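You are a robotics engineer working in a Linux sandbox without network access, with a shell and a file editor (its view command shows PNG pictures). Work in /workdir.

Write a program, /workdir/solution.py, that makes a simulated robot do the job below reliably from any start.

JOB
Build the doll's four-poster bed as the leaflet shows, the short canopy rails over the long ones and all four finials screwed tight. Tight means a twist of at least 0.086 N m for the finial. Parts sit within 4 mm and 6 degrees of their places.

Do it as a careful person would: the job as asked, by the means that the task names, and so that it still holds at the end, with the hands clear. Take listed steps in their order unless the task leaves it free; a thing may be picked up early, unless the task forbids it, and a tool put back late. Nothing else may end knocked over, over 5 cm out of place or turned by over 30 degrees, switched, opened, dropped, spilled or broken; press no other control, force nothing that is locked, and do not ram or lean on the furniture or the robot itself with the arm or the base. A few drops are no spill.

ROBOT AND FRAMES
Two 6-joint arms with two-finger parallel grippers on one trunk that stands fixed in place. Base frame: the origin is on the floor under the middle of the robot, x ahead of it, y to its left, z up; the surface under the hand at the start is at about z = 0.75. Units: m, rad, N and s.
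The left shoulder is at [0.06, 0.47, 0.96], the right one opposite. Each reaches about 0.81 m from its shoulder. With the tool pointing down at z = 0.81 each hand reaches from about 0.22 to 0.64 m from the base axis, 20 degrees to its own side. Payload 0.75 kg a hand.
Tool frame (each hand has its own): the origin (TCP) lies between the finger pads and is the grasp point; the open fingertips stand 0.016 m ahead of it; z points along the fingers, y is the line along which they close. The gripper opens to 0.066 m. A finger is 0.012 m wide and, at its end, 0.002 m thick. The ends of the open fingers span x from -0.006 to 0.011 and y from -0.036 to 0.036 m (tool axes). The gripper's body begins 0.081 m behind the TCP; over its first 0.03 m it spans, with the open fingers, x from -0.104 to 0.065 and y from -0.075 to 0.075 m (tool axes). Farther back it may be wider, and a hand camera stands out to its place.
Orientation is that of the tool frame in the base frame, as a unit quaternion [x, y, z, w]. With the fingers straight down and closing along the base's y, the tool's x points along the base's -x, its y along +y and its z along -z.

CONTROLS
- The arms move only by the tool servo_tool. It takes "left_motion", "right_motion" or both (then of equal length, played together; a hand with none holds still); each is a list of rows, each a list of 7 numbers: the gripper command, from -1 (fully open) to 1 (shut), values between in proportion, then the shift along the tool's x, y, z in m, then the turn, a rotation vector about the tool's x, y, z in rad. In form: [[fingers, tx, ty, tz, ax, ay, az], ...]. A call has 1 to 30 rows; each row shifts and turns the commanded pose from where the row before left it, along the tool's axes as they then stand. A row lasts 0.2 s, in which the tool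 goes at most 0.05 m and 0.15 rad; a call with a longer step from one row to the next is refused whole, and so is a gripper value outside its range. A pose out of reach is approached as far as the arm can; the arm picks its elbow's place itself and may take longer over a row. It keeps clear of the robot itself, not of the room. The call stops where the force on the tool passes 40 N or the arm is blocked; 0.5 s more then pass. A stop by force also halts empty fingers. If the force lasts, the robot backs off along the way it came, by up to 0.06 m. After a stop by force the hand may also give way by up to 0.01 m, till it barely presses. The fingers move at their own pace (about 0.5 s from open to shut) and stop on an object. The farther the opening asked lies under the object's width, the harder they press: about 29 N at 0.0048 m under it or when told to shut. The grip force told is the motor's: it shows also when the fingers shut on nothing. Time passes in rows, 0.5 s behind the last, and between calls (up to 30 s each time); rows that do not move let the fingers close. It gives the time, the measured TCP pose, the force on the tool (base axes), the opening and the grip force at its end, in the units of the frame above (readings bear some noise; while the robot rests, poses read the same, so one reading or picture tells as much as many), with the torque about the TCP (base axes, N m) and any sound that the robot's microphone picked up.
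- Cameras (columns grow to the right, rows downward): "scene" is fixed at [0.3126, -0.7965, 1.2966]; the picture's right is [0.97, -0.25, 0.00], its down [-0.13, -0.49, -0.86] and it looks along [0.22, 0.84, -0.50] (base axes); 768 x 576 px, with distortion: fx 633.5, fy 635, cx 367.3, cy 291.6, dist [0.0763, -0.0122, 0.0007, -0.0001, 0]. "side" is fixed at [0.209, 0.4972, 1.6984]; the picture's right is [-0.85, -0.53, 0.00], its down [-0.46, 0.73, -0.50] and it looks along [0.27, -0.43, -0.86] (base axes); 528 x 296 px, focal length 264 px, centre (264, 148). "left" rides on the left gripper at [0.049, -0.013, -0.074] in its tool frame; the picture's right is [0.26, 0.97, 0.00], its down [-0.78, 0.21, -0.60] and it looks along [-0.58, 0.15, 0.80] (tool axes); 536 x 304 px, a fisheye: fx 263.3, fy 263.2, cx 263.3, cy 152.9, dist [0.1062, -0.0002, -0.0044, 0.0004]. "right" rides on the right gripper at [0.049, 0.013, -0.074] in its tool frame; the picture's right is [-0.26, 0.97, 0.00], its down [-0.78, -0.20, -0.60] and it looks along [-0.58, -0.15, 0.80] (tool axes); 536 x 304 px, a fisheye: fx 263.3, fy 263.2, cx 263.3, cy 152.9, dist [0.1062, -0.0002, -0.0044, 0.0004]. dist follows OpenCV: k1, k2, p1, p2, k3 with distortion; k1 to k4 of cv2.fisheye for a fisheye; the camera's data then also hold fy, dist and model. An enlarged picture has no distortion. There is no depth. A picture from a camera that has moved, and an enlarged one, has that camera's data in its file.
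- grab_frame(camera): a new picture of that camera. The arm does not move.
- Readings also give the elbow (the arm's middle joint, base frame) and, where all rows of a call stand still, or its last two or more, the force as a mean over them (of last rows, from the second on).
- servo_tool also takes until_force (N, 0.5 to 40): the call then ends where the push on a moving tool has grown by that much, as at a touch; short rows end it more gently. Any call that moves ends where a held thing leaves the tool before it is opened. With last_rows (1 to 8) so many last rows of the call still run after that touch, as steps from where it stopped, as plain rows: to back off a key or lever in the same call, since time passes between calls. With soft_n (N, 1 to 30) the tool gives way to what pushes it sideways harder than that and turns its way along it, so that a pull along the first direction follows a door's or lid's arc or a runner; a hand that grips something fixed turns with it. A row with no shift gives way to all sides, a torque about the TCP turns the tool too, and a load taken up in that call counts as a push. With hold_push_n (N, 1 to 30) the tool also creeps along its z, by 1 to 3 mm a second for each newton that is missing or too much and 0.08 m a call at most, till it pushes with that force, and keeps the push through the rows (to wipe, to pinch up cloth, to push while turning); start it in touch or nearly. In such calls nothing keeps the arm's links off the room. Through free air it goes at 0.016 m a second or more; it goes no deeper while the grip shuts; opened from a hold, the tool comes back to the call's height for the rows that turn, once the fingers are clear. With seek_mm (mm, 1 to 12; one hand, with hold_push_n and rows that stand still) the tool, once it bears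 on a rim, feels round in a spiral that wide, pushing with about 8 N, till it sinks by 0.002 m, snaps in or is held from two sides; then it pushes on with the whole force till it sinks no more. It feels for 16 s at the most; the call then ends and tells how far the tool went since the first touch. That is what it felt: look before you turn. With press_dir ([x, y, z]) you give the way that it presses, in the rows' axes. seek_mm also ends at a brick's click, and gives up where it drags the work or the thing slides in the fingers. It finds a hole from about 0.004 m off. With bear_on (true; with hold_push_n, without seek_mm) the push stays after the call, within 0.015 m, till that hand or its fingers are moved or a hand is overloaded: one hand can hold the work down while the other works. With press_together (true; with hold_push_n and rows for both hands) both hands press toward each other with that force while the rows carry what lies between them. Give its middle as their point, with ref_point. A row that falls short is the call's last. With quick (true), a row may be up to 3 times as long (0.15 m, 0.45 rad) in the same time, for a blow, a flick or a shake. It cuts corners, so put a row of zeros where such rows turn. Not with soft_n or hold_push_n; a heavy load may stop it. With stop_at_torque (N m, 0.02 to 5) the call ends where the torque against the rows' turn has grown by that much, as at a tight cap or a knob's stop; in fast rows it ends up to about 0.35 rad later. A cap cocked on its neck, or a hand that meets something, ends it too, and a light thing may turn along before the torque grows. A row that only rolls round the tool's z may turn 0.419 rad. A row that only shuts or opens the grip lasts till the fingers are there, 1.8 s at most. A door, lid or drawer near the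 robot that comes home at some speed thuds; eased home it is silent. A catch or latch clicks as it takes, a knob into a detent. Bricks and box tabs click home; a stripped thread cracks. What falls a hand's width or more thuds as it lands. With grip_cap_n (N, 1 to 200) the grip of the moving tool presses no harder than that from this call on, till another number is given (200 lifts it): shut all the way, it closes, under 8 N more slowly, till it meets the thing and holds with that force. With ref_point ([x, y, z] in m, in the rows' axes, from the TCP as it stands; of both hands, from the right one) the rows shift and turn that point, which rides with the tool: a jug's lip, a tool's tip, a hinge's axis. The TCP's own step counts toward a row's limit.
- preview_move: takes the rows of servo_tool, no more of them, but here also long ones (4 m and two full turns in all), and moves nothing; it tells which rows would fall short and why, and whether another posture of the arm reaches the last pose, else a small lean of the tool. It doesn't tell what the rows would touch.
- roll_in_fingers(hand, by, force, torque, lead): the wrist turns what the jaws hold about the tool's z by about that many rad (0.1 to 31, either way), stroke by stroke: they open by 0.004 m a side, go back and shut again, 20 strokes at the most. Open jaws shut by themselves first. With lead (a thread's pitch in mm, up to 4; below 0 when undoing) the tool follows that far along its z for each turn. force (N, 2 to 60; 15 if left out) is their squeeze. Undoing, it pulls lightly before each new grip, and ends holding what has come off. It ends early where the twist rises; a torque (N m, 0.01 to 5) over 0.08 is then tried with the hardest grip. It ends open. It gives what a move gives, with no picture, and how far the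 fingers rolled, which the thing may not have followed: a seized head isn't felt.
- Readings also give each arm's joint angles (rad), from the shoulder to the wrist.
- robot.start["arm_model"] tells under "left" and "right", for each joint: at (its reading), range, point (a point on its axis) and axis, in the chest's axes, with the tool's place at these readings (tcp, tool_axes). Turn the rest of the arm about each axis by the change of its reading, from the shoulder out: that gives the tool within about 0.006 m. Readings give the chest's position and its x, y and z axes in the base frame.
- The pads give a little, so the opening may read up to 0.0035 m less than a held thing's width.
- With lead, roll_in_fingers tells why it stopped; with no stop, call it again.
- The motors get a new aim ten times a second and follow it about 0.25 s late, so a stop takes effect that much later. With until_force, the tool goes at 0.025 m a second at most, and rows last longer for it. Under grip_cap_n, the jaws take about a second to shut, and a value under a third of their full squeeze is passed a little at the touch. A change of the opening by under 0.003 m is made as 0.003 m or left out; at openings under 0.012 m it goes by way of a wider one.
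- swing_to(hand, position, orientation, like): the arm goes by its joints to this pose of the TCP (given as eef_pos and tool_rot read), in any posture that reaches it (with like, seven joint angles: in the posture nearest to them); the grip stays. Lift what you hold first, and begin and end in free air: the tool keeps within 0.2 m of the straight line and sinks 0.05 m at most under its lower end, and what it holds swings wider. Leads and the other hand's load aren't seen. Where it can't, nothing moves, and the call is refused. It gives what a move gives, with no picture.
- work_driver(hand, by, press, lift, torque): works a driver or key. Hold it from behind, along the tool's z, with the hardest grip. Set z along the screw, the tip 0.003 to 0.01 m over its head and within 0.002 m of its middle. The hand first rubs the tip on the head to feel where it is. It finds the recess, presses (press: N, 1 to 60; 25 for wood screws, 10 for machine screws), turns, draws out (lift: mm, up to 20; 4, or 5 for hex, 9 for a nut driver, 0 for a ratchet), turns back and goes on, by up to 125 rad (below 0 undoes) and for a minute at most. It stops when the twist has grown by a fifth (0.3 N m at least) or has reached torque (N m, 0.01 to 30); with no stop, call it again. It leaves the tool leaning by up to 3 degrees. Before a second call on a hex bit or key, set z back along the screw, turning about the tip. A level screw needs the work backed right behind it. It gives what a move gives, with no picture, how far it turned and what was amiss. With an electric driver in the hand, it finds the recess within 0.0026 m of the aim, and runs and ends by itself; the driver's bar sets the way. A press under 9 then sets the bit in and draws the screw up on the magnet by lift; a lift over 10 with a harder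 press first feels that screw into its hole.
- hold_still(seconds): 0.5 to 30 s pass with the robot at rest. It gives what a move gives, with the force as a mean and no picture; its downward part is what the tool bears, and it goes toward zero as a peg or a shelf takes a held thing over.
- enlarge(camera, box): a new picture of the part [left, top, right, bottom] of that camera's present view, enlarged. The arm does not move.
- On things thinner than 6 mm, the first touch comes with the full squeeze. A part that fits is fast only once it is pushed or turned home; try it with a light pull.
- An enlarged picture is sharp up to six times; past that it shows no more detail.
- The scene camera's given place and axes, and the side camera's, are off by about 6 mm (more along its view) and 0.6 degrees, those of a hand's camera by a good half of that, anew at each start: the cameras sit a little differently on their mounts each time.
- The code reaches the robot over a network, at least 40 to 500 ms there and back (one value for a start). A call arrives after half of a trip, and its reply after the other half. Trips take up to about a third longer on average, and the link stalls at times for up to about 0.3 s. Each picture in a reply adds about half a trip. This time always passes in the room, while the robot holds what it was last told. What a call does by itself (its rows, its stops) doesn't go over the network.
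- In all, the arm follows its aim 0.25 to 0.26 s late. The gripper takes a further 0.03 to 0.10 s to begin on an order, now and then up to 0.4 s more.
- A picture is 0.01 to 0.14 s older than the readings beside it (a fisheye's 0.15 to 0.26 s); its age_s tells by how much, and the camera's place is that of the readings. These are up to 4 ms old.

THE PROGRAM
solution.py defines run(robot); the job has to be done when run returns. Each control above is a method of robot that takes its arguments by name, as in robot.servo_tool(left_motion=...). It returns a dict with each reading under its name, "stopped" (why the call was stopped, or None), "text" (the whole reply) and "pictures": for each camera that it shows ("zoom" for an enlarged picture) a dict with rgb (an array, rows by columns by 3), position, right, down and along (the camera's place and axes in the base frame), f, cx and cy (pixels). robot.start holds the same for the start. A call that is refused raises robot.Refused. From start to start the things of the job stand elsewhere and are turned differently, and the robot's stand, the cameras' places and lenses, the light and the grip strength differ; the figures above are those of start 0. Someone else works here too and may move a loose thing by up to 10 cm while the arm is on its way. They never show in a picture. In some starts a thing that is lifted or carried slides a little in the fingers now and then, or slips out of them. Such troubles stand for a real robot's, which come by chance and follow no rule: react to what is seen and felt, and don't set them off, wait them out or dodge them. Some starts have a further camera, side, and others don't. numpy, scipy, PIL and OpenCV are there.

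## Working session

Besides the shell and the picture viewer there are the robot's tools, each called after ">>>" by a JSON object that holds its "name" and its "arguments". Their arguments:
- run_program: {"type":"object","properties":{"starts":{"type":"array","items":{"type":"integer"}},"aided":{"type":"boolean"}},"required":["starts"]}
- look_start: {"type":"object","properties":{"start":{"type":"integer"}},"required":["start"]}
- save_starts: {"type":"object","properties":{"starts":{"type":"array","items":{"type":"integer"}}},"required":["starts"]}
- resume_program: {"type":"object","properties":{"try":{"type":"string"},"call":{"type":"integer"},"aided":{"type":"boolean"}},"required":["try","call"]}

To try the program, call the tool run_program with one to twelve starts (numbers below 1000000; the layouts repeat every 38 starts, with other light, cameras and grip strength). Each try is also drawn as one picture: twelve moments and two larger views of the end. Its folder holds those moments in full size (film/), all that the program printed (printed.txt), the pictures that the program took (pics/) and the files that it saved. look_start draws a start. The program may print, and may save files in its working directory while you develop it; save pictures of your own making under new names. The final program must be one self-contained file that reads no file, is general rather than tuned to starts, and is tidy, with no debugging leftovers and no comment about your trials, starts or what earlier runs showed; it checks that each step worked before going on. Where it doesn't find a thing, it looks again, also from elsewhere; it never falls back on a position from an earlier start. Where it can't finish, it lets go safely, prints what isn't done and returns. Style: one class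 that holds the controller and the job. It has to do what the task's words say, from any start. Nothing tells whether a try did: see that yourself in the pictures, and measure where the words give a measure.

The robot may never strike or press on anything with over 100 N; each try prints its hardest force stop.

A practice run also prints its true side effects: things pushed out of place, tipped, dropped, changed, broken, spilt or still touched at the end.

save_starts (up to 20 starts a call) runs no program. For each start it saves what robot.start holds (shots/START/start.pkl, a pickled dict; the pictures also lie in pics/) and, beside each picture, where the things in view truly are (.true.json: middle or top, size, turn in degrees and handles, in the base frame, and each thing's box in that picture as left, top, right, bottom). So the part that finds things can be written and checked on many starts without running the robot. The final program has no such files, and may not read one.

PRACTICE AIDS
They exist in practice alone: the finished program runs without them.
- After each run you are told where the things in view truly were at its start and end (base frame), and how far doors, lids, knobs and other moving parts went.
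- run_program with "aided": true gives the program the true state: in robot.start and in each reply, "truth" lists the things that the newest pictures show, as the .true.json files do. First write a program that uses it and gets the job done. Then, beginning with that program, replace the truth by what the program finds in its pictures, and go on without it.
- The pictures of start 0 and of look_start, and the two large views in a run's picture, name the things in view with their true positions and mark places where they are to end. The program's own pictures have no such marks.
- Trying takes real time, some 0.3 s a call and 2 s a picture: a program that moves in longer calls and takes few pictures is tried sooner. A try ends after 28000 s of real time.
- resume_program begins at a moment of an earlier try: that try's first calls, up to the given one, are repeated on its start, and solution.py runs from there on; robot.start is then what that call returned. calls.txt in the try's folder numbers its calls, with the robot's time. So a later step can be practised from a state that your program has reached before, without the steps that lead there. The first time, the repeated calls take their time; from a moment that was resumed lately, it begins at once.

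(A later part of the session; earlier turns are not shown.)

```bash
cd /workdir && cat src/10_geom.py src/15_arm.py src/20_models.py
```

```text
import itertools
from types import SimpleNamespace as Record

import cv2
import numpy as np
from scipy.linalg import block_diag
from scipy.spatial import ConvexHull
from scipy.spatial.distance import cdist
from scipy.spatial.transform import Rotation

MM = 0.001
EX, EY, EZ = np.eye(3)


# ---------------------------------------------------------------- rigid motions

def unit(v):
    return v / np.maximum(np.linalg.norm(v, axis=-1, keepdims=True), 1e-12)


def rot(vector):
    """Rotation matrix of a rotation vector."""
    return cv2.Rodrigues(np.asarray(vector, float))[0]


def rotvec(R):
    """Rotation vector of a rotation matrix or pose."""
    v = np.array([R[2, 1] - R[1, 2], R[0, 2] - R[2, 0], R[1, 0] - R[0, 1]]) / 2
    sin, cos = np.linalg.norm(v), (R[0, 0] + R[1, 1] + R[2, 2] - 1) / 2
    if cos < -0.99:
        return cv2.Rodrigues(np.ascontiguousarray(R[:3, :3]))[0].ravel()
    return v if sin < 1e-9 else v * np.arctan2(sin, cos) / sin


def pose(R=None, p=(0, 0, 0)):
    T = np.eye(4)
    T[:3, 3] = p
    if R is not None:
        T[:3, :3] = R
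    return T


def shift(x, y, z):
    return pose(None, (x, y, z))


def turn(axis, angle):
    """Pose of a turn about an axis; many angles give many poses."""
    K = pose(skew(axis)) - np.diag([0, 0, 0, 1])
    angle = np.asarray(angle)[..., None, None]
    return np.eye(4) + np.sin(angle) * K + (1 - np.cos(angle)) * (K @ K)


def inv(T):
    result = np.zeros_like(T)
    result[..., :3, :3] = np.swapaxes(T[..., :3, :3], -1, -2)
    result[..., :3, 3:] = -result[..., :3, :3] @ T[..., :3, 3:]
    result[..., 3, 3] = 1
    return result


def apply(T, points):
    return np.asarray(points) @ np.swapaxes(T[..., :3, :3], -1, -2) + (T[:3, 3] if T.ndim == 2 else T[..., None, :3, 3])


def skew(v):
    return np.array([[0, -v[2], v[1]], [v[2], 0, -v[0]], [-v[1], v[0], 0]])


def nudge(step):
    """Pose of a small shift and turn."""
    return pose(rot(step[3:]), step[:3])


def twist(T):
    """The shift and turn that make up a pose."""
    return np.r_[T[:3, 3], rotvec(T)]


def differ(a, b, far, angle):
    """Whether two poses lie farther apart than a distance or an angle."""
    return np.linalg.norm(twist(inv(a) @ b) / np.repeat((far, angle), 3)) > 1


def adjoint(T):
    """Carries a small shift and turn from the axes of T into the axes that T is given in."""
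    R = T[:3, :3]
    return np.block([[R, skew(T[:3, 3]) @ R], [np.zeros((3, 3)), R]])


# ---------------------------------------------------------------- shapes (built in mm)

def solid(corners, material):
    """A convex piece, as its corners and its bounding planes."""
    corners = np.asarray(corners, float) * MM
    planes = np.unique(ConvexHull(corners).equations.round(7), axis=0)
    return Record(corners=corners, planes=planes, material=material)


def edge(a, b, normal_a, normal_b):
    """Samples of a sharp edge: point, tangent and the normals of its two faces."""
    a, b = np.asarray(a, float), np.asarray(b, float)
    count = max(1, int(np.linalg.norm(b - a) / 1.2))
    points = a + np.outer((np.arange(count) + 0.5) / count, b - a)
    return np.c_[points * MM, np.tile(np.r_[unit(b - a), normal_a, normal_b], (count, 1))]


def box(centre, size):
    return np.array([np.subtract(centre, np.divide(size, 2)), np.add(centre, np.divide(size, 2))])


def slab(x, y, length, width, bottom, top):
    return box((x, y, (bottom + top) / 2), (length, width, top - bottom))


def carve(block, cut):
    """The boxes that remain of a box when another is cut out of it."""
    if np.any(np.minimum(block[1], cut[1]) <= np.maximum(block[0], cut[0])):
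        return [block]
    rest, block = [], block.copy()
    for axis, side in itertools.product((2, 0, 1), (0, 1)):
        if block[0, axis] < cut[side, axis] < block[1, axis]:
            rest.append(block.copy())
            rest[-1][1 - side, axis] = block[side, axis] = cut[side, axis]
    return rest


def blocks(material, boxes, cuts=()):
    """A piece made of upright boxes, less the boxes cut out of them."""
    for cut in cuts:
        boxes = [rest for block in boxes for rest in carve(block, cut)]
    bounds = np.array(boxes)
    edges = []
    for axis in range(3):
        u, v = np.eye(3)[(axis + 1) % 3], np.eye(3)[(axis + 2) % 3]
        w, stops = np.eye(3)[axis], np.unique(bounds[:, :, axis].round(5))
        lines = {(round(b[i] @ u, 5), round(b[j] @ v, 5)) for b in boxes for i in (0, 1) for j in (0, 1)}
        quarters = np.array([(1, 1), (1, -1), (-1, 1), (-1, -1)])
        for a, b in sorted(lines):
            foot = a * u + b * v
            probes = foot + np.outer((stops[1:] + stops[:-1]) / 2, w)[:, None] + 0.001 * quarters @ [u, v]
            probes = probes[:, :, None]
            filled = ((probes > bounds[:, 0]) & (probes < bounds[:, 1])).all(-1).any(-1)
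            for pattern, run in itertools.groupby(range(len(filled)), lambda k: tuple(filled[k])):
                if sum(pattern) == 1:
                    run, (su, sv) = list(run), -quarters[np.argmax(pattern)]
                    edges.append(edge(foot + stops[run[0]] * w, foot + stops[run[-1] + 1] * w, su * u, sv * v))
    solids = [solid(list(itertools.product(*block.T)), material) for block in boxes]
    return Record(solids=solids, edges=edges, flanks=[])


def plate(material, contour, thickness, pieces=(slice(None),)):
    """A board: its contour runs anticlockwise in y and z and falls into convex pieces; its thickness lies along x."""
    ring, half = np.array([(0, y, z) for y, z in contour], float), EX * thickness / 2
    normals = unit(np.cross(np.roll(ring, -1, 0) - ring, EX))
    edges = [edge(a + side * half, b + side * half, normal, side * EX)
             for a, b, normal in zip(ring, np.roll(ring, -1, 0), normals) for side in (1, -1)]
    edges += [edge(a - half, a + half, before, after)
              for a, before, after in zip(ring, np.roll(normals, 1, 0), normals)
              if before @ after < 0.8 and np.cross(before, after)[0] > 0]
    return Record(solids=[solid(np.r_[ring[k] + half, ring[k] - half], material) for k in pieces], edges=edges, flanks=[])


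def circle(x, z, radius, normal_a, normal_b):
    """Samples of a round edge about an upright axis; its normals are given as (outward, upward)."""
    angle = np.linspace(0, 2 * np.pi, max(24, int(5 * radius)), endpoint=False)
    out = np.c_[np.cos(angle), np.sin(angle), 0 * angle]
    return np.c_[(out * radius + (x, 0, z)) * MM, np.cross(EZ, out),
                 out * normal_a[0] + EZ * normal_a[1], out * normal_b[0] + EZ * normal_b[1]]


def turned(material, profile, rims=()):
    """A piece turned about z from (height, radius) pairs; rims are the pairs that show as edges."""
    profile = np.array(profile, float)
    angle = np.linspace(0, 2 * np.pi, 12, endpoint=False)
    out = np.c_[np.cos(angle), np.sin(angle), 0 * angle]
    solids, flanks, normals = [], [], [(0, -1)]
    for (z0, r0), (z1, r1) in zip(profile, profile[1:]):
        solids.append(solid(np.r_[out * r0 + EZ * z0, out * r1 + EZ * z1], material))
        count = max(1, int((z1 - z0) / 1.2))
        part = (np.arange(count) + 0.5) / count
        slope = (r1 - r0) / (z1 - z0)
        flanks.append(np.c_[(z0 + part * (z1 - z0)) * MM, (r0 + part * (r1 - r0)) * MM, np.full(count, slope)])
        normals.append(unit(np.array([1, -slope])))
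    normals.append((0, 1))
    edges = [circle(0, *profile[k], normals[:-1][k], normals[1:][k]) for k in rims]
    return Record(solids=solids, edges=edges, flanks=flanks)


def shape(*pieces, marks=(), rounding=0.0):
    """Joins pieces, and further edges, into the model of one thing."""
    solids = [s for piece in pieces for s in piece.solids]
    edges = [e for piece in pieces for e in piece.edges] + list(marks)
    flanks = [f for piece in pieces for f in piece.flanks]
    lines = np.repeat(np.arange(len(edges) + 2 * len(flanks)), [len(e) for e in edges + flanks + flanks])
    edges, flanks = np.vstack(edges), np.vstack(flanks + [np.zeros((0, 3))])
    corners = np.vstack([s.corners for s in solids])
    return Record(
        bounds=np.array([corners.min(0), corners.max(0)]), middle=(corners.min(0) + corners.max(0)) / 2,
        planes=np.vstack([s.planes for s in solids]).astype(np.float32),
        firsts=np.cumsum([0] + [len(s.planes) for s in solids[:-1]]),
        materials=np.array([s.material for s in solids]), boxes=np.array([len(s.planes) == 6 for s in solids]),
        balls=np.r_[edges[::6, :4] * (1, 1, 1, 0), np.pad(flanks[::4, :2], ((0, 0), (2, 0)))],
        corners=corners, edges=edges, flanks=flanks, lines=lines, rounding=rounding * MM)


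def outline(model, eye):
    """Points, tangents and line numbers of the edges and silhouettes that face an eye (model's axes)."""
    point, tangent, normal_a, normal_b = np.hsplit(model.edges, 4)
    sight, outward = unit(eye - point), normal_a + normal_b
    facing = np.array([(sight * normal_a).sum(1), (sight * normal_b).sum(1)])
    sideways = unit(np.cross(sight, tangent))
    sideways *= np.sign((sideways * outward).sum(1, keepdims=True))
    seen_at = np.where(facing.min(0)[:, None] > 0, unit(outward), sideways)
    flatness = (normal_a * normal_b).sum(1)
    points, tangents = [point + (np.abs(flatness[:, None]) < 0.1) * model.rounding * (seen_at - outward)], [tangent]
    keep = [np.where((flatness > 0.7) & (flatness < 0.999), facing.prod(0) < 0, facing.max(0) > 0.05)]
    z, radius, slope = model.flanks.T
    cos = (radius + slope * (eye[2] - z)) / max(np.hypot(eye[0], eye[1]), 1e-9)
    for side in (1, -1):
        angle = np.arctan2(eye[1], eye[0]) + side * np.arccos(np.clip(cos, -1, 1))
        out = np.c_[np.cos(angle), np.sin(angle), 0 * angle]
        points.append(out * radius[:, None] + np.outer(z, EZ))
        tangents.append(unit(out * slope[:, None] + EZ))
        keep.append(np.abs(cos) < 0.98)
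    keep = np.concatenate(keep)
    return np.vstack(points)[keep], np.vstack(tangents)[keep], model.lines[keep]


def batches(chosen, size=4000):
    """The numbers of the chosen entries, a batch at a time."""
    numbers = np.flatnonzero(chosen)
    return [numbers[first:first + size] for first in range(0, len(numbers), size)]


def trace(model, eye, rays):
    """How far along each ray (in its own lengths) the model is first hit, and the material there."""
    depth, material = np.full(len(rays), np.inf), np.zeros(len(rays), int)
    steps = (model.bounds[:, None] - eye) / np.where(rays == 0, 1e-12, rays)
    for near in batches(np.maximum(steps.min(0).max(1), 0) < steps.max(0).min(1)):
        normals = model.planes[:, :3]
        rate = normals @ rays[near].T.astype(np.float32) + np.float32(1e-12)
        at = -(normals @ eye + model.planes[:, 3]).astype(np.float32)[:, None] / rate
        enter = np.maximum.reduceat(np.where(rate < 0, at, 0), model.firsts)
        leave = np.minimum.reduceat(np.where(rate > 0, at, 1e9), model.firsts)
        enter[enter >= leave] = np.inf
        depth[near], material[near] = enter.min(0), model.materials[enter.argmin(0)]
    return depth, material


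def distance(model, points, within=0.06):
    """About how far points lie outside the model (below zero inside it)."""
    result = np.linalg.norm(np.maximum(0, np.maximum(model.bounds[0] - points, points - model.bounds[1])), axis=1)
    for near in batches(result < within):
        height = model.planes[:, :3] @ points[near].T.astype(np.float32) + model.planes[:, 3:]
        beyond = np.maximum.reduceat(height, model.firsts)
        diagonal = np.sqrt(np.add.reduceat(np.maximum(height, 0) ** 2, model.firsts))
        exact = np.where(model.boxes[:, None] & (beyond > 0), diagonal, beyond).min(0)
        result[near] = np.where(result[near] > 0, np.maximum(exact, result[near]), exact)
    return result


# ---------------------------------------------------------------- the arms

SHOULDER = np.array([0.06, 0.47, 0.96])
ELBOW_OFFSET, LINK, HAND = 0.05955, 0.3, 0.1997
UPPER_ARM = np.hypot(ELBOW_OFFSET, LINK)
JOINTS = [(EZ, pose()), (EY, pose()), (EY, shift(ELBOW_OFFSET, 0, LINK) @ turn(EY, -np.pi / 2)),
          (EX, shift(LINK, 0, 0)), (EY, pose()), (EX, pose())]
FLANGE = shift(HAND, 0, 0) @ turn(EY, np.pi / 2)
JOINT_RANGE = np.array([(-2.0, -1.7, 0.43, -2.95, 0.2, -2.95), (2.0, 1.17, 2.5, 2.95, 2.1, 2.95)])
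EASY_RANGE = JOINT_RANGE + [[0.12], [-0.05]]
ARM_MASSES, LINK_WEIGHT = ((1, (0.02, 0, 0.2)), (2, (0.17, 0, 0)), (6, (0, 0, -0.115))), 7.5
RESTING_LEAD = np.array([0, -7, -9, 0, -3, 0]) / 1000
READING_NOISE = np.array([0.1, 0.1, 0.1, 1, 1, 1]) / 1000
WIDEST = 0.066
CAMERA_MOUNTS = {'left': nudge(np.array([48.75, -12.75, -74.54, -543.8, -418.4, 1264.5]) / 1000),
                 'right': nudge(np.array([47.8, 13.36, -73.84, -447.9, -582.5, 1759.1]) / 1000)}


def links(q):
    """Poses of the six links and of the tool, from the shoulder, for one set of joint angles or many."""
    poses = [pose()]
    for k, (axis, offset) in enumerate(JOINTS):
        poses.append(poses[-1] @ offset @ turn(axis, q[..., k]))
    return poses[1:] + [poses[-1] @ FLANGE]


def screws(q):
    """The shift and turn of the tool, in its own axes, that each joint makes."""
    *poses, tool = links(q)
    return np.array([adjoint(inv(tool) @ T)[:, 3:] @ axis for T, (axis, _) in zip(poses, JOINTS)]).T


def joint_angles(tool):
    """Joint angles for poses of the tool from the shoulder, with the elbow up; stretched where out of reach."""
    wrist = tool @ inv(FLANGE)
    x, y, z = np.moveaxis(wrist[..., :3, 3], -1, 0)
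    waist, rise, span = np.arctan2(y, x), np.arctan2(z, np.hypot(x, y)), np.sqrt(x * x + y * y + z * z)
    above = np.arccos(np.clip((UPPER_ARM ** 2 + span ** 2 - LINK ** 2) / (2 * UPPER_ARM * span), -1, 1))
    below = np.arccos(np.clip((LINK ** 2 + span ** 2 - UPPER_ARM ** 2) / (2 * LINK * span), -1, 1))
    shoulder, pitch = np.pi / 2 - rise - above - np.arctan2(ELBOW_OFFSET, LINK), below - rise
    M = turn(EY, -pitch) @ turn(EZ, -waist) @ wrist
    return np.stack([waist, shoulder, pitch - shoulder + np.pi / 2, np.arctan2(M[..., 1, 0], -M[..., 2, 0]),
                     np.arccos(np.clip(M[..., 0, 0], -1, 1)), np.arctan2(M[..., 0, 1], M[..., 0, 2])], -1)


def outreach(q):
    """How far the wrist is from the upright axis of the first joint."""
    return ELBOW_OFFSET * np.cos(q[..., 1]) + LINK * (np.sin(q[..., 1]) + np.sin(q[..., 1] + q[..., 2]))


def dead_band(q):
    """How far each joint's command must lead it, downward and upward, against its load and its friction."""
    poses, torques = links(q), np.zeros(6)
    for link, centre in ARM_MASSES:
        for k in range(min(link, 5) + 1):
            lever = apply(poses[link], centre) - poses[k][:3, 3]
            torques[k] -= LINK_WEIGHT * np.cross(poses[k][:3, :3] @ JOINTS[k][0], lever)[2]
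    sag = torques * (0, -2.9, -1.48, -8.42, -4.37, 0)
    friction = (2.44, 8.57, 6.71, 2.26, 3.77, 2.82) + np.abs(torques) * (0, 1.55, 0, 0, 0, 0)
    return np.array([sag - friction, sag + friction]) / 1000


def rods(*segments):
    """Balls (x, y, z, radius) strung between pairs of balls that are given in mm."""
    balls = []
    for a, b in np.array(segments, float):
        part, length = 0, max(np.linalg.norm(b[:3] - a[:3]), 1e-6)
        while part < 1 - 0.3 * b[3] / length:
            balls.append(a + (b - a) * part)
            part += 1.1 * balls[-1][3] / length
        balls.append(b)
    return np.array(balls) * MM


FINGER = rods([(0.5, 1.8, 14.7, 2), (-24, 10, -50, 10.5)], [(7, 1.8, 14.7, 2), (14, 6.5, -24, 7)],
              [(20, 8.5, -36, 9), (18, 11, -54, 12)], [(3, 4.5, -4, 5), (-2, 13, -52, 13.5)],
              [(-9, 12, -70, 16), (9, 12, -70, 16)], [(19, 13, -36, 7), (22, 20, -50, 8.5)])
PALM = rods([(-15, -60, -97, 21), (-15, 60, -97, 21)], [(7, -60, -97, 21), (7, 60, -97, 21)],
            [(-99, -10, -110, 16), (-45, -10, -127, 16)], [(-99, 10, -110, 16), (-45, 10, -127, 16)],
            [(-5, 0, -135, 37), (-5, 0, -200, 37)])
HAND_CAMERA = rods([(50, -13, -84, 17), (30, -13, -98, 13)])
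ARM_BALLS = {1: rods([(0, 0, 225, 45), (0, 0, 300, 45)]), 2: rods([(0, 0, 0, 50), (270, 0, 0, 36)])}


def hand_balls(side, opening):
    """Balls that fill a hand, in its tool's axes; side is 1 for the left hand and -1 for the right."""
    shut = np.r_[FINGER, FINGER * (1, -1, 1, 1), PALM, HAND_CAMERA * (1, side, 1, 1)]
    slide = np.zeros_like(shut)
    slide[:2 * len(FINGER), 1] = np.repeat([0.5, -0.5], len(FINGER))
    return shut + np.multiply.outer(opening, slide)


def moved(T, balls):
    centres = apply(T, balls[..., :3])
    return np.concatenate([centres, np.broadcast_to(balls[..., 3:], centres.shape[:-1] + (1,))], -1)


def gap_between(balls, others):
    """The least gap between each of many sets of balls and one further set."""
    a, b = balls[..., :3], others[:, :3]
    squares = (a * a).sum(-1)[..., None] + (b * b).sum(-1) - 2 * a @ b.T
    return ((np.sqrt(np.abs(squares)) - others[:, 3]).min(-1) - balls[..., 3]).min(-1)


# ---------------------------------------------------------------- the kit (sizes in mm)

TABLE = 0.75
OTHER, RED, PALE, GREY, BRASS = range(5)
CORNERS = list(itertools.product((-135, 135), (80, -80)))
POCKETS = (-87, -29, 29, 87)
STUD = np.array([0, 0, 189 * MM])  # the top of a post


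def spins(count):
    return turn(EZ, np.linspace(0, 2 * np.pi, count, endpoint=False))


def holds(width, points, depths, tilts, cost, faces=(pose(),), leans=(0,)):
    """Ways to grip a part across the y of some faces, at points that lie a depth beyond the TCP.

    With a lean the fingers close in askew, and the part swings square between them as it is lifted.
    """
    grips = []
    for (x, y, z), depth, tilt, face, flip, lean in itertools.product(points, depths, tilts, faces, spins(2), leans):
        at, askew = shift(x * MM, y * MM, z * MM) @ face @ turn(EY, np.pi - np.radians(tilt)) @ flip, abs(np.sin(lean))
        grips.append(Record(tool=at @ shift(-3 * MM, 0, -depth * MM), width=width * MM, span=(width + 11 * askew) * MM,
                            approach=at @ turn(EX, lean) @ shift(-3 * MM, 0, -(depth + 5.6 * askew) * MM),
                            cost=cost(x + y, z, depth, tilt) + 16 * askew))
    return grips


def kind(name, model, grips=(), alike=2, entry=0, ends=((0, 0, 0),), rests=(pose(),), grain=2.5):
    """A sort of thing: shape, grips, symmetry, how deep its ends enter their seat, how it can lie, how finely it is sought."""
    def gap(tool, opening):
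        balls = moved(tool, np.r_[hand_balls(1, opening), HAND_CAMERA * (1, -1, 1, 1)])
        return (distance(model, balls[:, :3]) - balls[:, 3]).min()

    grips = [g for g in grips if gap(g.tool, g.width + 16 * MM) > 5 * MM and gap(g.approach, g.span + 12 * MM) > 3 * MM]
    sort = Record(name=name, model=model, alike=spins(alike), entry=entry * MM, ends=np.array(ends) * MM, grain=grain * MM,
                  rests=[shift(*-apply(T, model.middle)[:2], -apply(T, model.corners)[:, 2].min()) @ T for T in rests],
                  turned_over=pose())
    sort.grips, sort.widths, sort.approaches, sort.spans, sort.costs = (
        np.array([getattr(g, field) for g in grips]) for field in ('tool', 'width', 'approach', 'span', 'cost'))
    return sort


def strip(name, length, width, height, stations, entry, holes=()):
    """A slat or a canopy rail."""
    rims = [circle(x, z, 3.45, (0, up), (0, up)) for x in holes for z, up in ((height, 1), (0, -1))]
    model = shape(blocks(RED if holes else PALE, [slab(0, 0, length, width, 0, height)]), marks=rims, rounding=0.8)
    points = [(x, 0, height / 2) for x in stations]
    grips = holds(width, points, (7, 17.5 - height / 2), range(-60, 61, 10),
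                  lambda x, z, depth, tilt: (x / 100) ** 2 + (tilt / 60) ** 2 + depth / 3)
    grips += holds(height, points, (10,), range(-45, 46, 15), lambda x, *_: 4 + (x / 100) ** 2,
                   turn(EX, (np.pi / 2, -np.pi / 2)), (0, 0.3, -0.3, 0.6, -0.6))
    for roll in (0.12, 0.25, 0.45):
        grips += holds(width * np.cos(roll) + height * np.sin(roll), points, (10,), range(-30, 31, 15),
                       lambda x, *_: 4 + 30 * roll + (x / 100) ** 2, turn(EX, (roll, -roll)))
    sort = kind(name, model, grips, entry=entry, ends=np.outer(holes or (-76, 76), EX), rests=turn(EX, (0, np.pi / 2)),
                grain=length / 60)
    sort.turned_over = shift(0, 0, height * MM) @ turn(EX, np.pi)
    return sort


def board(name, height):
    """A headboard or footboard."""
    def arch(y):
        return height - 89.4 + np.sqrt(89.4 ** 2 - y ** 2)
    tongue = [(-40, 13), (-40, 0), (40, 0), (40, 13)]
    panel = [(62, 13)] + [(y, arch(y)) for y in np.linspace(62, -62, 15)] + [(-62, 13)]
    model = shape(plate(RED, tongue + panel, 8, (slice(4), slice(4, None))), rounding=0.8)
    top, faces = [(0, y, arch(y) - 18) for y in (-44, -22, 0, 22, 44)], [turn(EZ, np.pi / 2)]
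    rim = [(0, y, z) for y in (-54, -32, 0, 32, 54) for z in (arch(y) - 10, 8 + 13 * (abs(y) > 40))]
    grips = holds(8, top, (0,), range(-90, 91, 15), lambda x, z, depth, tilt: (x / 30) ** 2 + (tilt / 60) ** 2, faces)
    grips += holds(8, rim, (10,), range(-180, 180, 20), lambda *_: 7, faces, (0, 0.4, -0.4, 0.7, -0.7))
    leaning = turn(EY, np.radians((30, 60)))[:, None] @ turn(EX, np.radians((0, 90, 160, 200, 270)))
    return kind(name, model, grips, entry=13, ends=np.outer((-40, 40), EY), grain=5,
                rests=[*turn(EY, (0, np.pi / 2)), *leaning.reshape(-1, 4, 4)])


def post():
    profile = [(42, 7), (47, 10), (52, 7), (59, 9), (67, 9.9), (149, 6.9), (154, 9), (165, 9)]
    model = shape(blocks(RED, [slab(0, 0, 10.8, 10.8, 0, 17), slab(0, 0, 19.8, 19.8, 17, 42)]), turned(RED, profile, [-1]),
                  turned(BRASS, [(165, 2.9), (188, 2.9), (189, 2)], [-1]), rounding=0.8)
    grips = [g for z in (72, 100, 128, 158) for g in holds(
        2 * np.interp(z, *np.transpose(profile)), [(0, 0, z)], (0,), (0, 20, 35, 50, 65, 80, 95, 115),
        lambda x, z, depth, tilt: z / 60 + (tilt / 70) ** 2, spins(16))]
    grips += [g for z in (72, 100, 128) for g in holds(
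        2 * np.interp(z, *np.transpose(profile)), [(0, 0, z)], (9,), (50, 70, 90, 110, 130), lambda *_: 5, spins(16))]
    return kind('post', model, grips, alike=4, entry=17, rests=turn(EY, np.radians((0, 65, 90, 115))), grain=3.2)


def finial():
    profile = [(0, 7.5), (3.5, 10.5), (12, 10.5), (17.5, 9.4), (22.5, 5.5), (26, 1.3)]
    model = shape(turned(BRASS, profile, range(5)), marks=[circle(0, 26, 1.3, (0, 1), (0, 1))])
    grips = holds(21, [(0, 0, 9.5)], (5, 10), (0, 15, 25, 35, 45, 55, 65, 78, 90, 110),
                  lambda x, z, depth, tilt: (tilt / 50) ** 2 + depth / 10, spins(24))
    grips += holds(26, [(0, 0, 13)], (10,), (0,), lambda *_: 6, spins(24) @ turn(EX, np.pi / 2))
    return kind('finial', model, grips, alike=24, entry=2.8, rests=turn(EY, (0, np.radians(95))))


def frame():
    beams = [slab(x, y, 26, 26, 24, 60) for x, y in CORNERS]
    beams += [slab(0, y, 250, 16, 28, 56) for y in (-80, 80)] + [slab(x, 0, 20, 140, 28, 56) for x in (-135, 135)]
    cuts = [slab(x, y, 11.4, 11.4, 42, 70) for x, y in CORNERS]
    cuts += [slab(x, 0, 8.4, 80.4, 42, 70) for x in (-135, 135)] + [slab(x, 0, 27, 164.2, 50, 70) for x in POCKETS]
    feet = Record(solids=blocks(RED, [slab(x, y, 16, 16, 0, 24) for x, y in CORNERS]).solids, edges=[], flanks=[])
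    return kind('frame', shape(blocks(RED, beams, cuts), feet, rounding=0.5), grain=6)


def tray(name, base, fittings, contents):
    """A tray of the kit with the parts that come on it, as (kind, x, y, z); only its upper edges show well."""
    pieces = [blocks(GREY, [base]), blocks(PALE, fittings)]
    for piece in pieces:
        piece.edges = [e for e in piece.edges if e[0, 8] + e[0, 11] > 0]
    result = kind(name, shape(*pieces, rounding=1), alike=1, grain=5.7)
    result.contents = [(sort, shift(x * MM, y * MM, z * MM)) for sort, x, y, z in contents]
    return result


FRAME, POST, FINIAL = frame(), post(), finial()
HEADBOARD, FOOTBOARD = board('headboard', 105), board('footboard', 68)
SLAT = strip('slat', 163, 26, 10, (-66, -50, -30, 0, 30, 50, 66), 6)
LONG_RAIL = strip('long rail', 298, 18, 8, range(-105, 106, 35), 24, (-135, 135))
SHORT_RAIL = strip('short rail', 188, 18, 8, (-72, -50, -25, 0, 25, 50, 72), 16, (-80, 80))
TRAYS = [
    tray('rail tray', slab(0, 0, 322, 84, 0, 8), [slab(x, 0, 10, 76, 8, 16) for x in (-90, 90)],
         [(LONG_RAIL, 0, y, 16) for y in (-26, 26)]),
    tray('slat tray', slab(0, 0, 210, 330, 0, 8), [slab(x, 0, 10, 316, 8, 16) for x in (-50, 50)],
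         [(SLAT, 0, y, 16) for y in (-142, -84, -26, 32)] + [(SHORT_RAIL, 0, y, 16) for y in (88, 142)]),
    tray('post tray', slab(0, 4.5, 230, 301, 0, 8), [slab(0, 0, 170, 132, 8, 22), slab(0, 135, 210, 34, 8, 26)],
         [(HEADBOARD, -45, 0, 9), (FOOTBOARD, 45, 0, 9)] + [(POST, x, 135, 9) for x in (-84, -28, 28, 84)])]
ROBOT_STAND = kind('stand', shape(blocks(OTHER, [slab(-100, 0, 580, 1400, 0, 835)]
                                         + [slab(20, y, 290, 220, 835, 990) for y in (-470, 470)])))
LEAFLET = kind('leaflet', shape(plate(OTHER, [(140, 0), (340, 0), (295, 280), (280, 280)], 500)))

# The leaflet's steps, as (kind, seat). The frame's x points to the foot end, its y away from the robot.
STEPS = [(sort, shift(x * MM, y * MM, z * MM) @ turn(EZ, np.radians(yaw))) for sort, x, y, z, yaw in (
    [(SLAT, x, 0, 50, 90) for x in POCKETS]
    + [(HEADBOARD, -135, 0, 43, 0), (FOOTBOARD, 135, 0, 43, 0)]
    + [(POST, x, y, 43, 0) for x, y in CORNERS]
    + [(LONG_RAIL, 0, y, 208, 0) for y in (80, -80)]
    + [(SHORT_RAIL, x, 0, 216, 90) for x in (-135, 135)]
    + [(FINIAL, x, y, 230, 0) for x, y in CORNERS])]

PATCHES = [np.array([x, y]) for x in (0.36, 0.6) for y in (-0.5, -0.25, 0, 0.25, 0.5)]  # these cover the table
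INLAND = 0.42  # from here on, what falls is safe from the table's near edge
BACK = shift(0, 0, -0.045)  # where the tool waits before it closes in on a part
HOVER = 0.015  # how far a carried part stays over its seat
CANOPY = 0.224  # the height of the short rails' tops, where the finials end up
PITCH = 0.001
TIGHT = 0.086
LIGHT, FIRM, UNCAPPED = 6, 25, 200  # limits for the grip, in N
EMPTY = 0.003  # fingers that shut farther than this hold nothing
PLAY = 0.012  # how much wider than a part the fingers open
CRAMPED = 20  # the cost of a grip that leaves less room than is wanted
COVERED = 60  # the cost of taking a part from under another
```

```bash
cd /workdir && cat src/25_pictures.py src/30_belief.py
```

```text
# ---------------------------------------------------------------- pictures

TONE_AXES = np.array([(1, -1, 0), (0, 0.6, -0.6), (0.1, 0.1, 0.1)], np.float32)
COLOURS = np.array([(205, 182, 152), (130, 80, 60), (240, 212, 155), (122, 132, 132), (160, 125, 50)])
TONES = np.log(COLOURS + 12) @ TONE_AXES.T
CREDIBLE, SURE = 0.5, 0.6


def fisheye(lens, rays):
    """Pixels of a fisheye picture that rays (x/z, y/z) fall on."""
    radius = np.linalg.norm(rays, axis=1, keepdims=True) + 1e-9
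    angle = np.arctan(radius)
    bent = angle * np.polyval([*lens['dist'][::-1], 1], angle ** 2)
    return rays / radius * bent * lens['f'] + (lens['cx'], lens['cy'])


def project(view, points):
    return points[..., :2] / np.maximum(points[..., 2:], MM) * view.f + view.centre


def sight_rays(view, pixels):
    return np.c_[(pixels - view.centre) / view.f, np.ones(len(pixels))]


def ray_grid(view):
    """The sight rays of every fourth pixel."""
    rows, columns = np.mgrid[1.5:view.size[1]:4, 1.5:view.size[0]:4]
    return unit(sight_rays(view, np.c_[columns.ravel(), rows.ravel()])).reshape(*rows.shape, 3).astype(np.float32)


def ball_depths(view, balls):
    """How far off the nearest ball (camera's axes) is, at every fourth pixel."""
    grid, reach = ray_grid(view), np.linalg.norm(balls[:, :3], axis=1)
    rays = grid.reshape(-1, 3)
    depth = np.full(len(rays), 9, np.float32)
    for k in np.argsort(-reach):
        if balls[k, 2] > balls[k, 3]:
            depth[rays @ balls[k, :3].astype(np.float32) > np.sqrt(reach[k] ** 2 - balls[k, 3] ** 2)] = reach[k]
    return cv2.erode(depth.reshape(grid.shape[:2]), np.ones((3, 3)))


def slopes(view, level):
    """The change of tone across and down a picture that is halved in size so many times."""
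    if level not in view.slopes:
        tones = view.tones
        for _ in range(level):
            tones = cv2.pyrDown(tones)
        both = np.dstack([cv2.Sobel(tones, -1, 1, 0, scale=0.35), cv2.Sobel(tones, -1, 0, 1, scale=0.35)])
        fingers = (view.arm_depth < 0.11).astype(np.float32)
        both[cv2.resize(fingers, tones.shape[1::-1], interpolation=cv2.INTER_AREA) > 0.1] = 0
        both[[0, -1]] = both[:, [0, -1]] = 0
        view.slopes[level] = both
    return view.slopes[level]


def blank(view, level, pixels):
    """Wipes the edges round some pixels out of a picture's slopes."""
    field = slopes(view, level)
    for row, column in np.unique(np.rint(pixels[:, ::-1] / 2 ** level).astype(int), axis=0):
        field[row - 1:row + 2, column - 1:column + 2] = 0


def sample(field, pixels):
    """A field's values at many placings of a set of marks, mark by mark."""
    height, width = field.shape[:2]
    at = np.clip(np.rint(pixels), 0, (width - 1, height - 1)).astype(np.int32)
    return field.reshape(height * width, -1).take((at[..., 1] * width + at[..., 0]).T, axis=0)


def evidence(view, marks, pixels, level):
    """How well the picture bears out each of many placings (pixels) of a set of edge marks."""
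    found = sample(slopes(view, level), pixels / 2 ** level)
    expected = marks.contrast / ((marks.contrast ** 2).sum(1, keepdims=True) + 1e-9)
    across, along = (np.kron(way[:, :, None], np.eye(3)) for way in (marks.normal, marks.tangent))
    change = found @ np.dstack([across, along, across @ expected[:, :, None]]).astype(np.float32)
    energy = change[..., :6] ** 2 @ np.repeat(np.eye(2, dtype=np.float32), 3, 0)
    edged = (energy[..., 0] - energy[..., 1]) / (energy[..., 0] + energy[..., 1] + 0.003)
    return (0.5 * edged + np.clip(change[..., 6], -0.4, 0.7)).mean(0)


def coarse_step(sights, doubt, random):
    """The likeliest shift and turn of a thing within its doubt, from pairs of a picture and the thing's marks in it."""
    root, flow = np.linalg.cholesky(doubt + 1e-14 * np.eye(6)), np.concatenate([marks.flow for _, marks in sights])
    _, reach, ways = np.linalg.svd((flow @ root).reshape(-1, 6) / np.sqrt(len(flow)), full_matrices=False)
    root, best, scale = root @ ways.T, np.zeros((1, 6)), 1.4 * reach[0]
    while scale > 0.7:
        sizes = np.minimum(1.4 if len(best) == 1 else 0.7, scale / reach) * (reach > 0.2 * scale)
        count = 800 if len(best) == 1 else 360
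        tries = np.r_[best, np.resize(best, (count, 6)) + random.standard_normal((count, 6)) * sizes]
        level, cost = int(np.clip(np.log2(scale / 1.1), 0, 4)), 0.004 * (tries ** 2).sum(1)
        for view, marks in sights:
            pixels = marks.pixel + (tries @ (marks.flow @ root).reshape(-1, 6).T).reshape(len(tries), -1, 2)
            cost -= evidence(view, marks, pixels, level) * len(marks.flow) / len(flow)
        best = tries[np.argsort(cost)[:8]]
        scale *= 0.4 if count == 800 else 0.7
    return root @ best[0]


def edge_peaks(view, marks, span=7):
    """Offsets along each mark's normal and the strength of the edges that lie there."""
    offsets = np.arange(-span - 2, span + 3)
    line = marks.pixel[:, None] + marks.normal[:, None] * offsets[:, None]
    colours = np.mean([cv2.remap(view.image, (line + side * marks.tangent[:, None]).astype(np.float32), None,
                                 cv2.INTER_LINEAR, borderMode=cv2.BORDER_REPLICATE) for side in (-2, 0, 2)], 0)
    change = np.linalg.norm(colours[:, 2:] - colours[:, :-2], axis=2)
    before, here, after = change[:, :-2], change[:, 1:-1], change[:, 2:]
    between = np.clip(0.5 * (before - after) / np.minimum(before - 2 * here + after, -1e-6), -1, 1)
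    return offsets[2:-2] + between, here * ((here >= before) & (here > after) & (here > 5))


def fine_step(view, marks, doubt, start, slack):
    """Fits marks, which lie at a first step from a thing's believed pose, to the nearest edges."""
    offsets, strength = edge_peaks(view, marks)
    each = np.arange(len(offsets))
    rates = np.c_[np.einsum('ij,ijk->ik', marks.normal, marks.flow), marks.outward * marks.scale]
    tolerance = np.hypot(0.7, 0.3 * MM * marks.scale)
    _, line, counts = np.unique(marks.line, return_inverse=True, return_counts=True)
    trust = 1 / (0.4 ** 2 + counts[line] * (0.15 ** 2 + (0.12 * MM * marks.scale) ** 2))
    prior = np.linalg.inv(block_diag(doubt + 1e-14 * np.eye(6), (0.25 * MM) ** 2))
    step = start = np.r_[start, 0]
    for width in np.geomspace(slack, 1, 8):
        expected = rates @ (step - start)
        near = np.exp(-0.5 * ((offsets - expected[:, None]) / (width * tolerance[:, None])) ** 2)
        chosen = (np.sqrt(strength) * near).argmax(1)
        miss = np.where(strength[each, chosen] > 0, (offsets[each, chosen] - expected) / tolerance, 99)
        weight = trust * np.minimum(1, strength[each, chosen] / 20) / (1 + (miss / (0.9 * width)) ** 2) ** 2
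        information = (rates.T * weight) @ rates
        pull = (rates.T * weight) @ (offsets[each, chosen] + rates @ start)
        step = np.linalg.solve(information + prior, pull)
    swell = information[:6, 6] / (information[6, 6] + prior[6, 6])
    matched = (np.abs(miss) < 1) * np.sqrt(strength[each, chosen] / np.maximum(strength.max(1), 12))
    return Record(step=step[:6], information=information[:6, :6] - np.outer(swell, information[6, :6]),
                  pull=pull[:6] - swell * pull[6], surprise=np.sqrt(step @ prior @ step), marks=marks, matched=matched,
                  quality=np.average(matched, weights=0.4 + marks.contrast.any(1)))


def subset(marks, chosen):
    return Record(**{name: values[chosen] for name, values in vars(marks).items()})


def thinned(marks, count):
    return subset(marks, np.unique(np.linspace(0, len(marks.pixel) - 1, count).astype(int)))


class BedBuilder:
    """Controls both arms and builds the bed.

    All poses hang in one tree (arms, cameras, trays, parts) and share one covariance, so that each
    picture corrects the arms' own errors as well as the places of the things that it shows.
    """

    def __init__(self, robot):
        self.robot = robot
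        self.random = np.random.default_rng(0)
        self.nodes, self.things, self.covariance = [], [], np.zeros((0, 0))
        self.arms = [self.add_arm('left', 1), self.add_arm('right', -1)]
        self.frame, *self.trays = self.bases = [self.add_thing(sort, None, pose(), 0) for sort in [FRAME] + TRAYS]
        for tray in self.trays:
            for sort, place in tray.kind.contents:
                self.add_thing(sort, tray, place, (1, 1, 0.5, 10, 10, 10))
        self.finials = [self.add_thing(FINIAL, None, pose(), 0) for _ in CORNERS]
        self.keep_outs = [self.add_node(None, pose(), 0, kind=ROBOT_STAND),
                          self.add_node(self.trays[2], shift(-0.306, 0.062, 0), 0, kind=LEAFLET)]
        self.hidden, self.tight, self.surveyed, self.checked = [], [], False, False
        self.read(robot.start)

    # ------------------------------------------------------------ what is believed

    def add_node(self, parent, place, doubt, **more):
        """A pose in its parent's axes; doubts are given in mm and mrad."""
        number = len(self.nodes)
        node = Record(number=number, parent=parent, place=place, screws=np.eye(6),
                      states=slice(6 * number, 6 * number + 6), **more)
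        self.covariance = block_diag(self.covariance, np.diag((np.ones(6) * doubt / 1000) ** 2))
        self.nodes.append(node)
        return node

    def add_arm(self, name, side):
        shoulder = SHOULDER * (1, side, 1)
        base = self.add_node(None, shift(*shoulder), (6, 6, 1.5, 7, 7, 1))
        joints = self.add_node(base, pose(), (18, 10, 8, 50, 30, 35))
        tool = self.add_node(joints, pose(), 0)
        camera = self.add_node(tool, CAMERA_MOUNTS[name], (3.5, 3, 5, 5, 5, 4))
        lens = {key: self.robot.start['pictures'][name][key] for key in ('f', 'cx', 'cy', 'dist')}
        lens['size'] = self.robot.start['pictures'][name]['rgb'].shape[1::-1]
        return Record(name=name, side=side, shoulder=shoulder, signs=np.array([-side, 1, 1, -side, 1, -side]),
                      base=base, joints=joints, tool=tool, camera=camera, lens=lens,
                      offsets=np.zeros(6), q=np.zeros(6), aim=None, opening=WIDEST, grip=WIDEST, load=None)

    def add_thing(self, sort, parent, place, doubt):
        self.things.append(self.add_node(parent, place, doubt, kind=sort))
        return self.things[-1]

    def other(self, arm):
        return self.arms[arm is self.arms[0]]

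    def where(self, node):
        return pose() if node is None else self.where(node.parent) @ node.place

    def family(self, thing):
        return [thing] + [other for other in self.things if other.parent is thing]

    def sensitivity(self, node):
        """How a node's pose in the base frame changes with all the states."""
        if node is None:
            return np.zeros((6, len(self.covariance)))
        rates = self.sensitivity(node.parent)
        rates[:, node.states] = adjoint(self.where(node)) @ node.screws
        return rates

    def relation(self, node, reference):
        """How a node's pose against another changes with all the states, in the node's own axes."""
        return adjoint(inv(self.where(node))) @ (self.sensitivity(node) - self.sensitivity(reference))

    def attach(self, node, parent):
        change = np.eye(len(self.covariance))
        change[node.states] = self.relation(node, parent)
        self.covariance = change @ self.covariance @ change.T
        node.place, node.parent = inv(self.where(parent)) @ self.where(node), parent

    def looseness(self, node, doubt, about=None):
        """The covariance of a node that may have moved about a pose (else about its middle, in base axes)."""
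        if about is None:
            about = shift(*apply(self.where(node), node.kind.model.middle))
        root = adjoint(inv(self.where(node)) @ about) * np.divide(doubt, 1000)
        return root @ root.T

    def loosen(self, node, doubt, about=None):
        self.covariance[node.states, node.states] += self.looseness(node, doubt, about)

    def reset(self, node, parent, place, doubt):
        node.parent, node.place = parent, place
        self.covariance[node.states] = self.covariance[:, node.states] = 0
        self.covariance[node.states, node.states] = np.diag((np.ones(6) * doubt / 1000) ** 2)

    def learn(self, rates, information, pull):
        """Takes in a measurement of one relation, given in information form."""
        shared = self.covariance @ rates.T
        gain = shared @ np.linalg.inv(np.eye(6) + information @ rates @ shared)
        change = gain @ pull
        self.covariance -= gain @ information @ shared.T
        self.covariance = (self.covariance + self.covariance.T) / 2 + np.diag((0.06 * change) ** 2)
        for node in self.nodes:
            node.place = node.place @ nudge(change[node.states])
        for arm in self.arms:
            arm.offsets = arm.offsets + change[arm.joints.states]
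            self.pose_joints(arm)

    def assume(self, node, reference, place, doubt, about=pose()):
        """Takes in that a node has a place against another, to within a doubt about a pose on the node."""
        information = np.diag((1000 / np.array(doubt)) ** 2)
        miss = twist(inv(self.where(node) @ about) @ self.where(reference) @ place @ about)
        self.learn(adjoint(inv(about)) @ self.relation(node, reference), information, information @ miss)

    def snapshot(self):
        return self.covariance.copy(), [node.place for node in self.nodes], [arm.offsets for arm in self.arms]

    def restore(self, snapshot):
        covariance, places, offsets = snapshot
        self.covariance = covariance.copy()
        for node, place in zip(self.nodes, places):
            node.place = place
        for arm, arm.offsets in zip(self.arms, offsets):
            self.pose_joints(arm)

    @staticmethod
    def pose_joints(arm):
        arm.joints.place, arm.joints.screws = links(arm.q + arm.offsets)[-1], screws(arm.q + arm.offsets)

    def read(self, reply):
        """Takes in the readings of a reply; the tool's pose refines the coarser joint angles."""
        for arm in self.arms:
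            q = np.delete(reply[f'{arm.name}_joint angles'], 2) * arm.signs
            tool = pose(Rotation.from_quat(reply[f'{arm.name}_tool_rot']).as_matrix(),
                        reply[f'{arm.name}_eef_pos'] - arm.shoulder)
            rates, miss = screws(q) / READING_NOISE[:, None], twist(inv(links(q)[-1]) @ tool) / READING_NOISE
            q += np.linalg.solve(rates.T @ rates + np.eye(6) / 0.0006 ** 2, rates.T @ miss)
            fresh = min(1, np.abs(q - arm.q).max() / 0.1)
            if fresh > 0.02:
                kept = np.sqrt(1 - fresh)
                self.covariance[arm.tool.states] *= kept
                self.covariance[:, arm.tool.states] *= kept
                self.covariance[arm.tool.states, arm.tool.states] += fresh * np.diag(np.repeat([0.2e-3, 1.3e-3], 3) ** 2)
                arm.tool.place = nudge(kept * twist(arm.tool.place))
            arm.q, arm.opening = q, reply[f'{arm.name}_opening']
            if arm.aim is None:
                arm.aim = q + RESTING_LEAD
            self.pose_joints(arm)
        return reply
```

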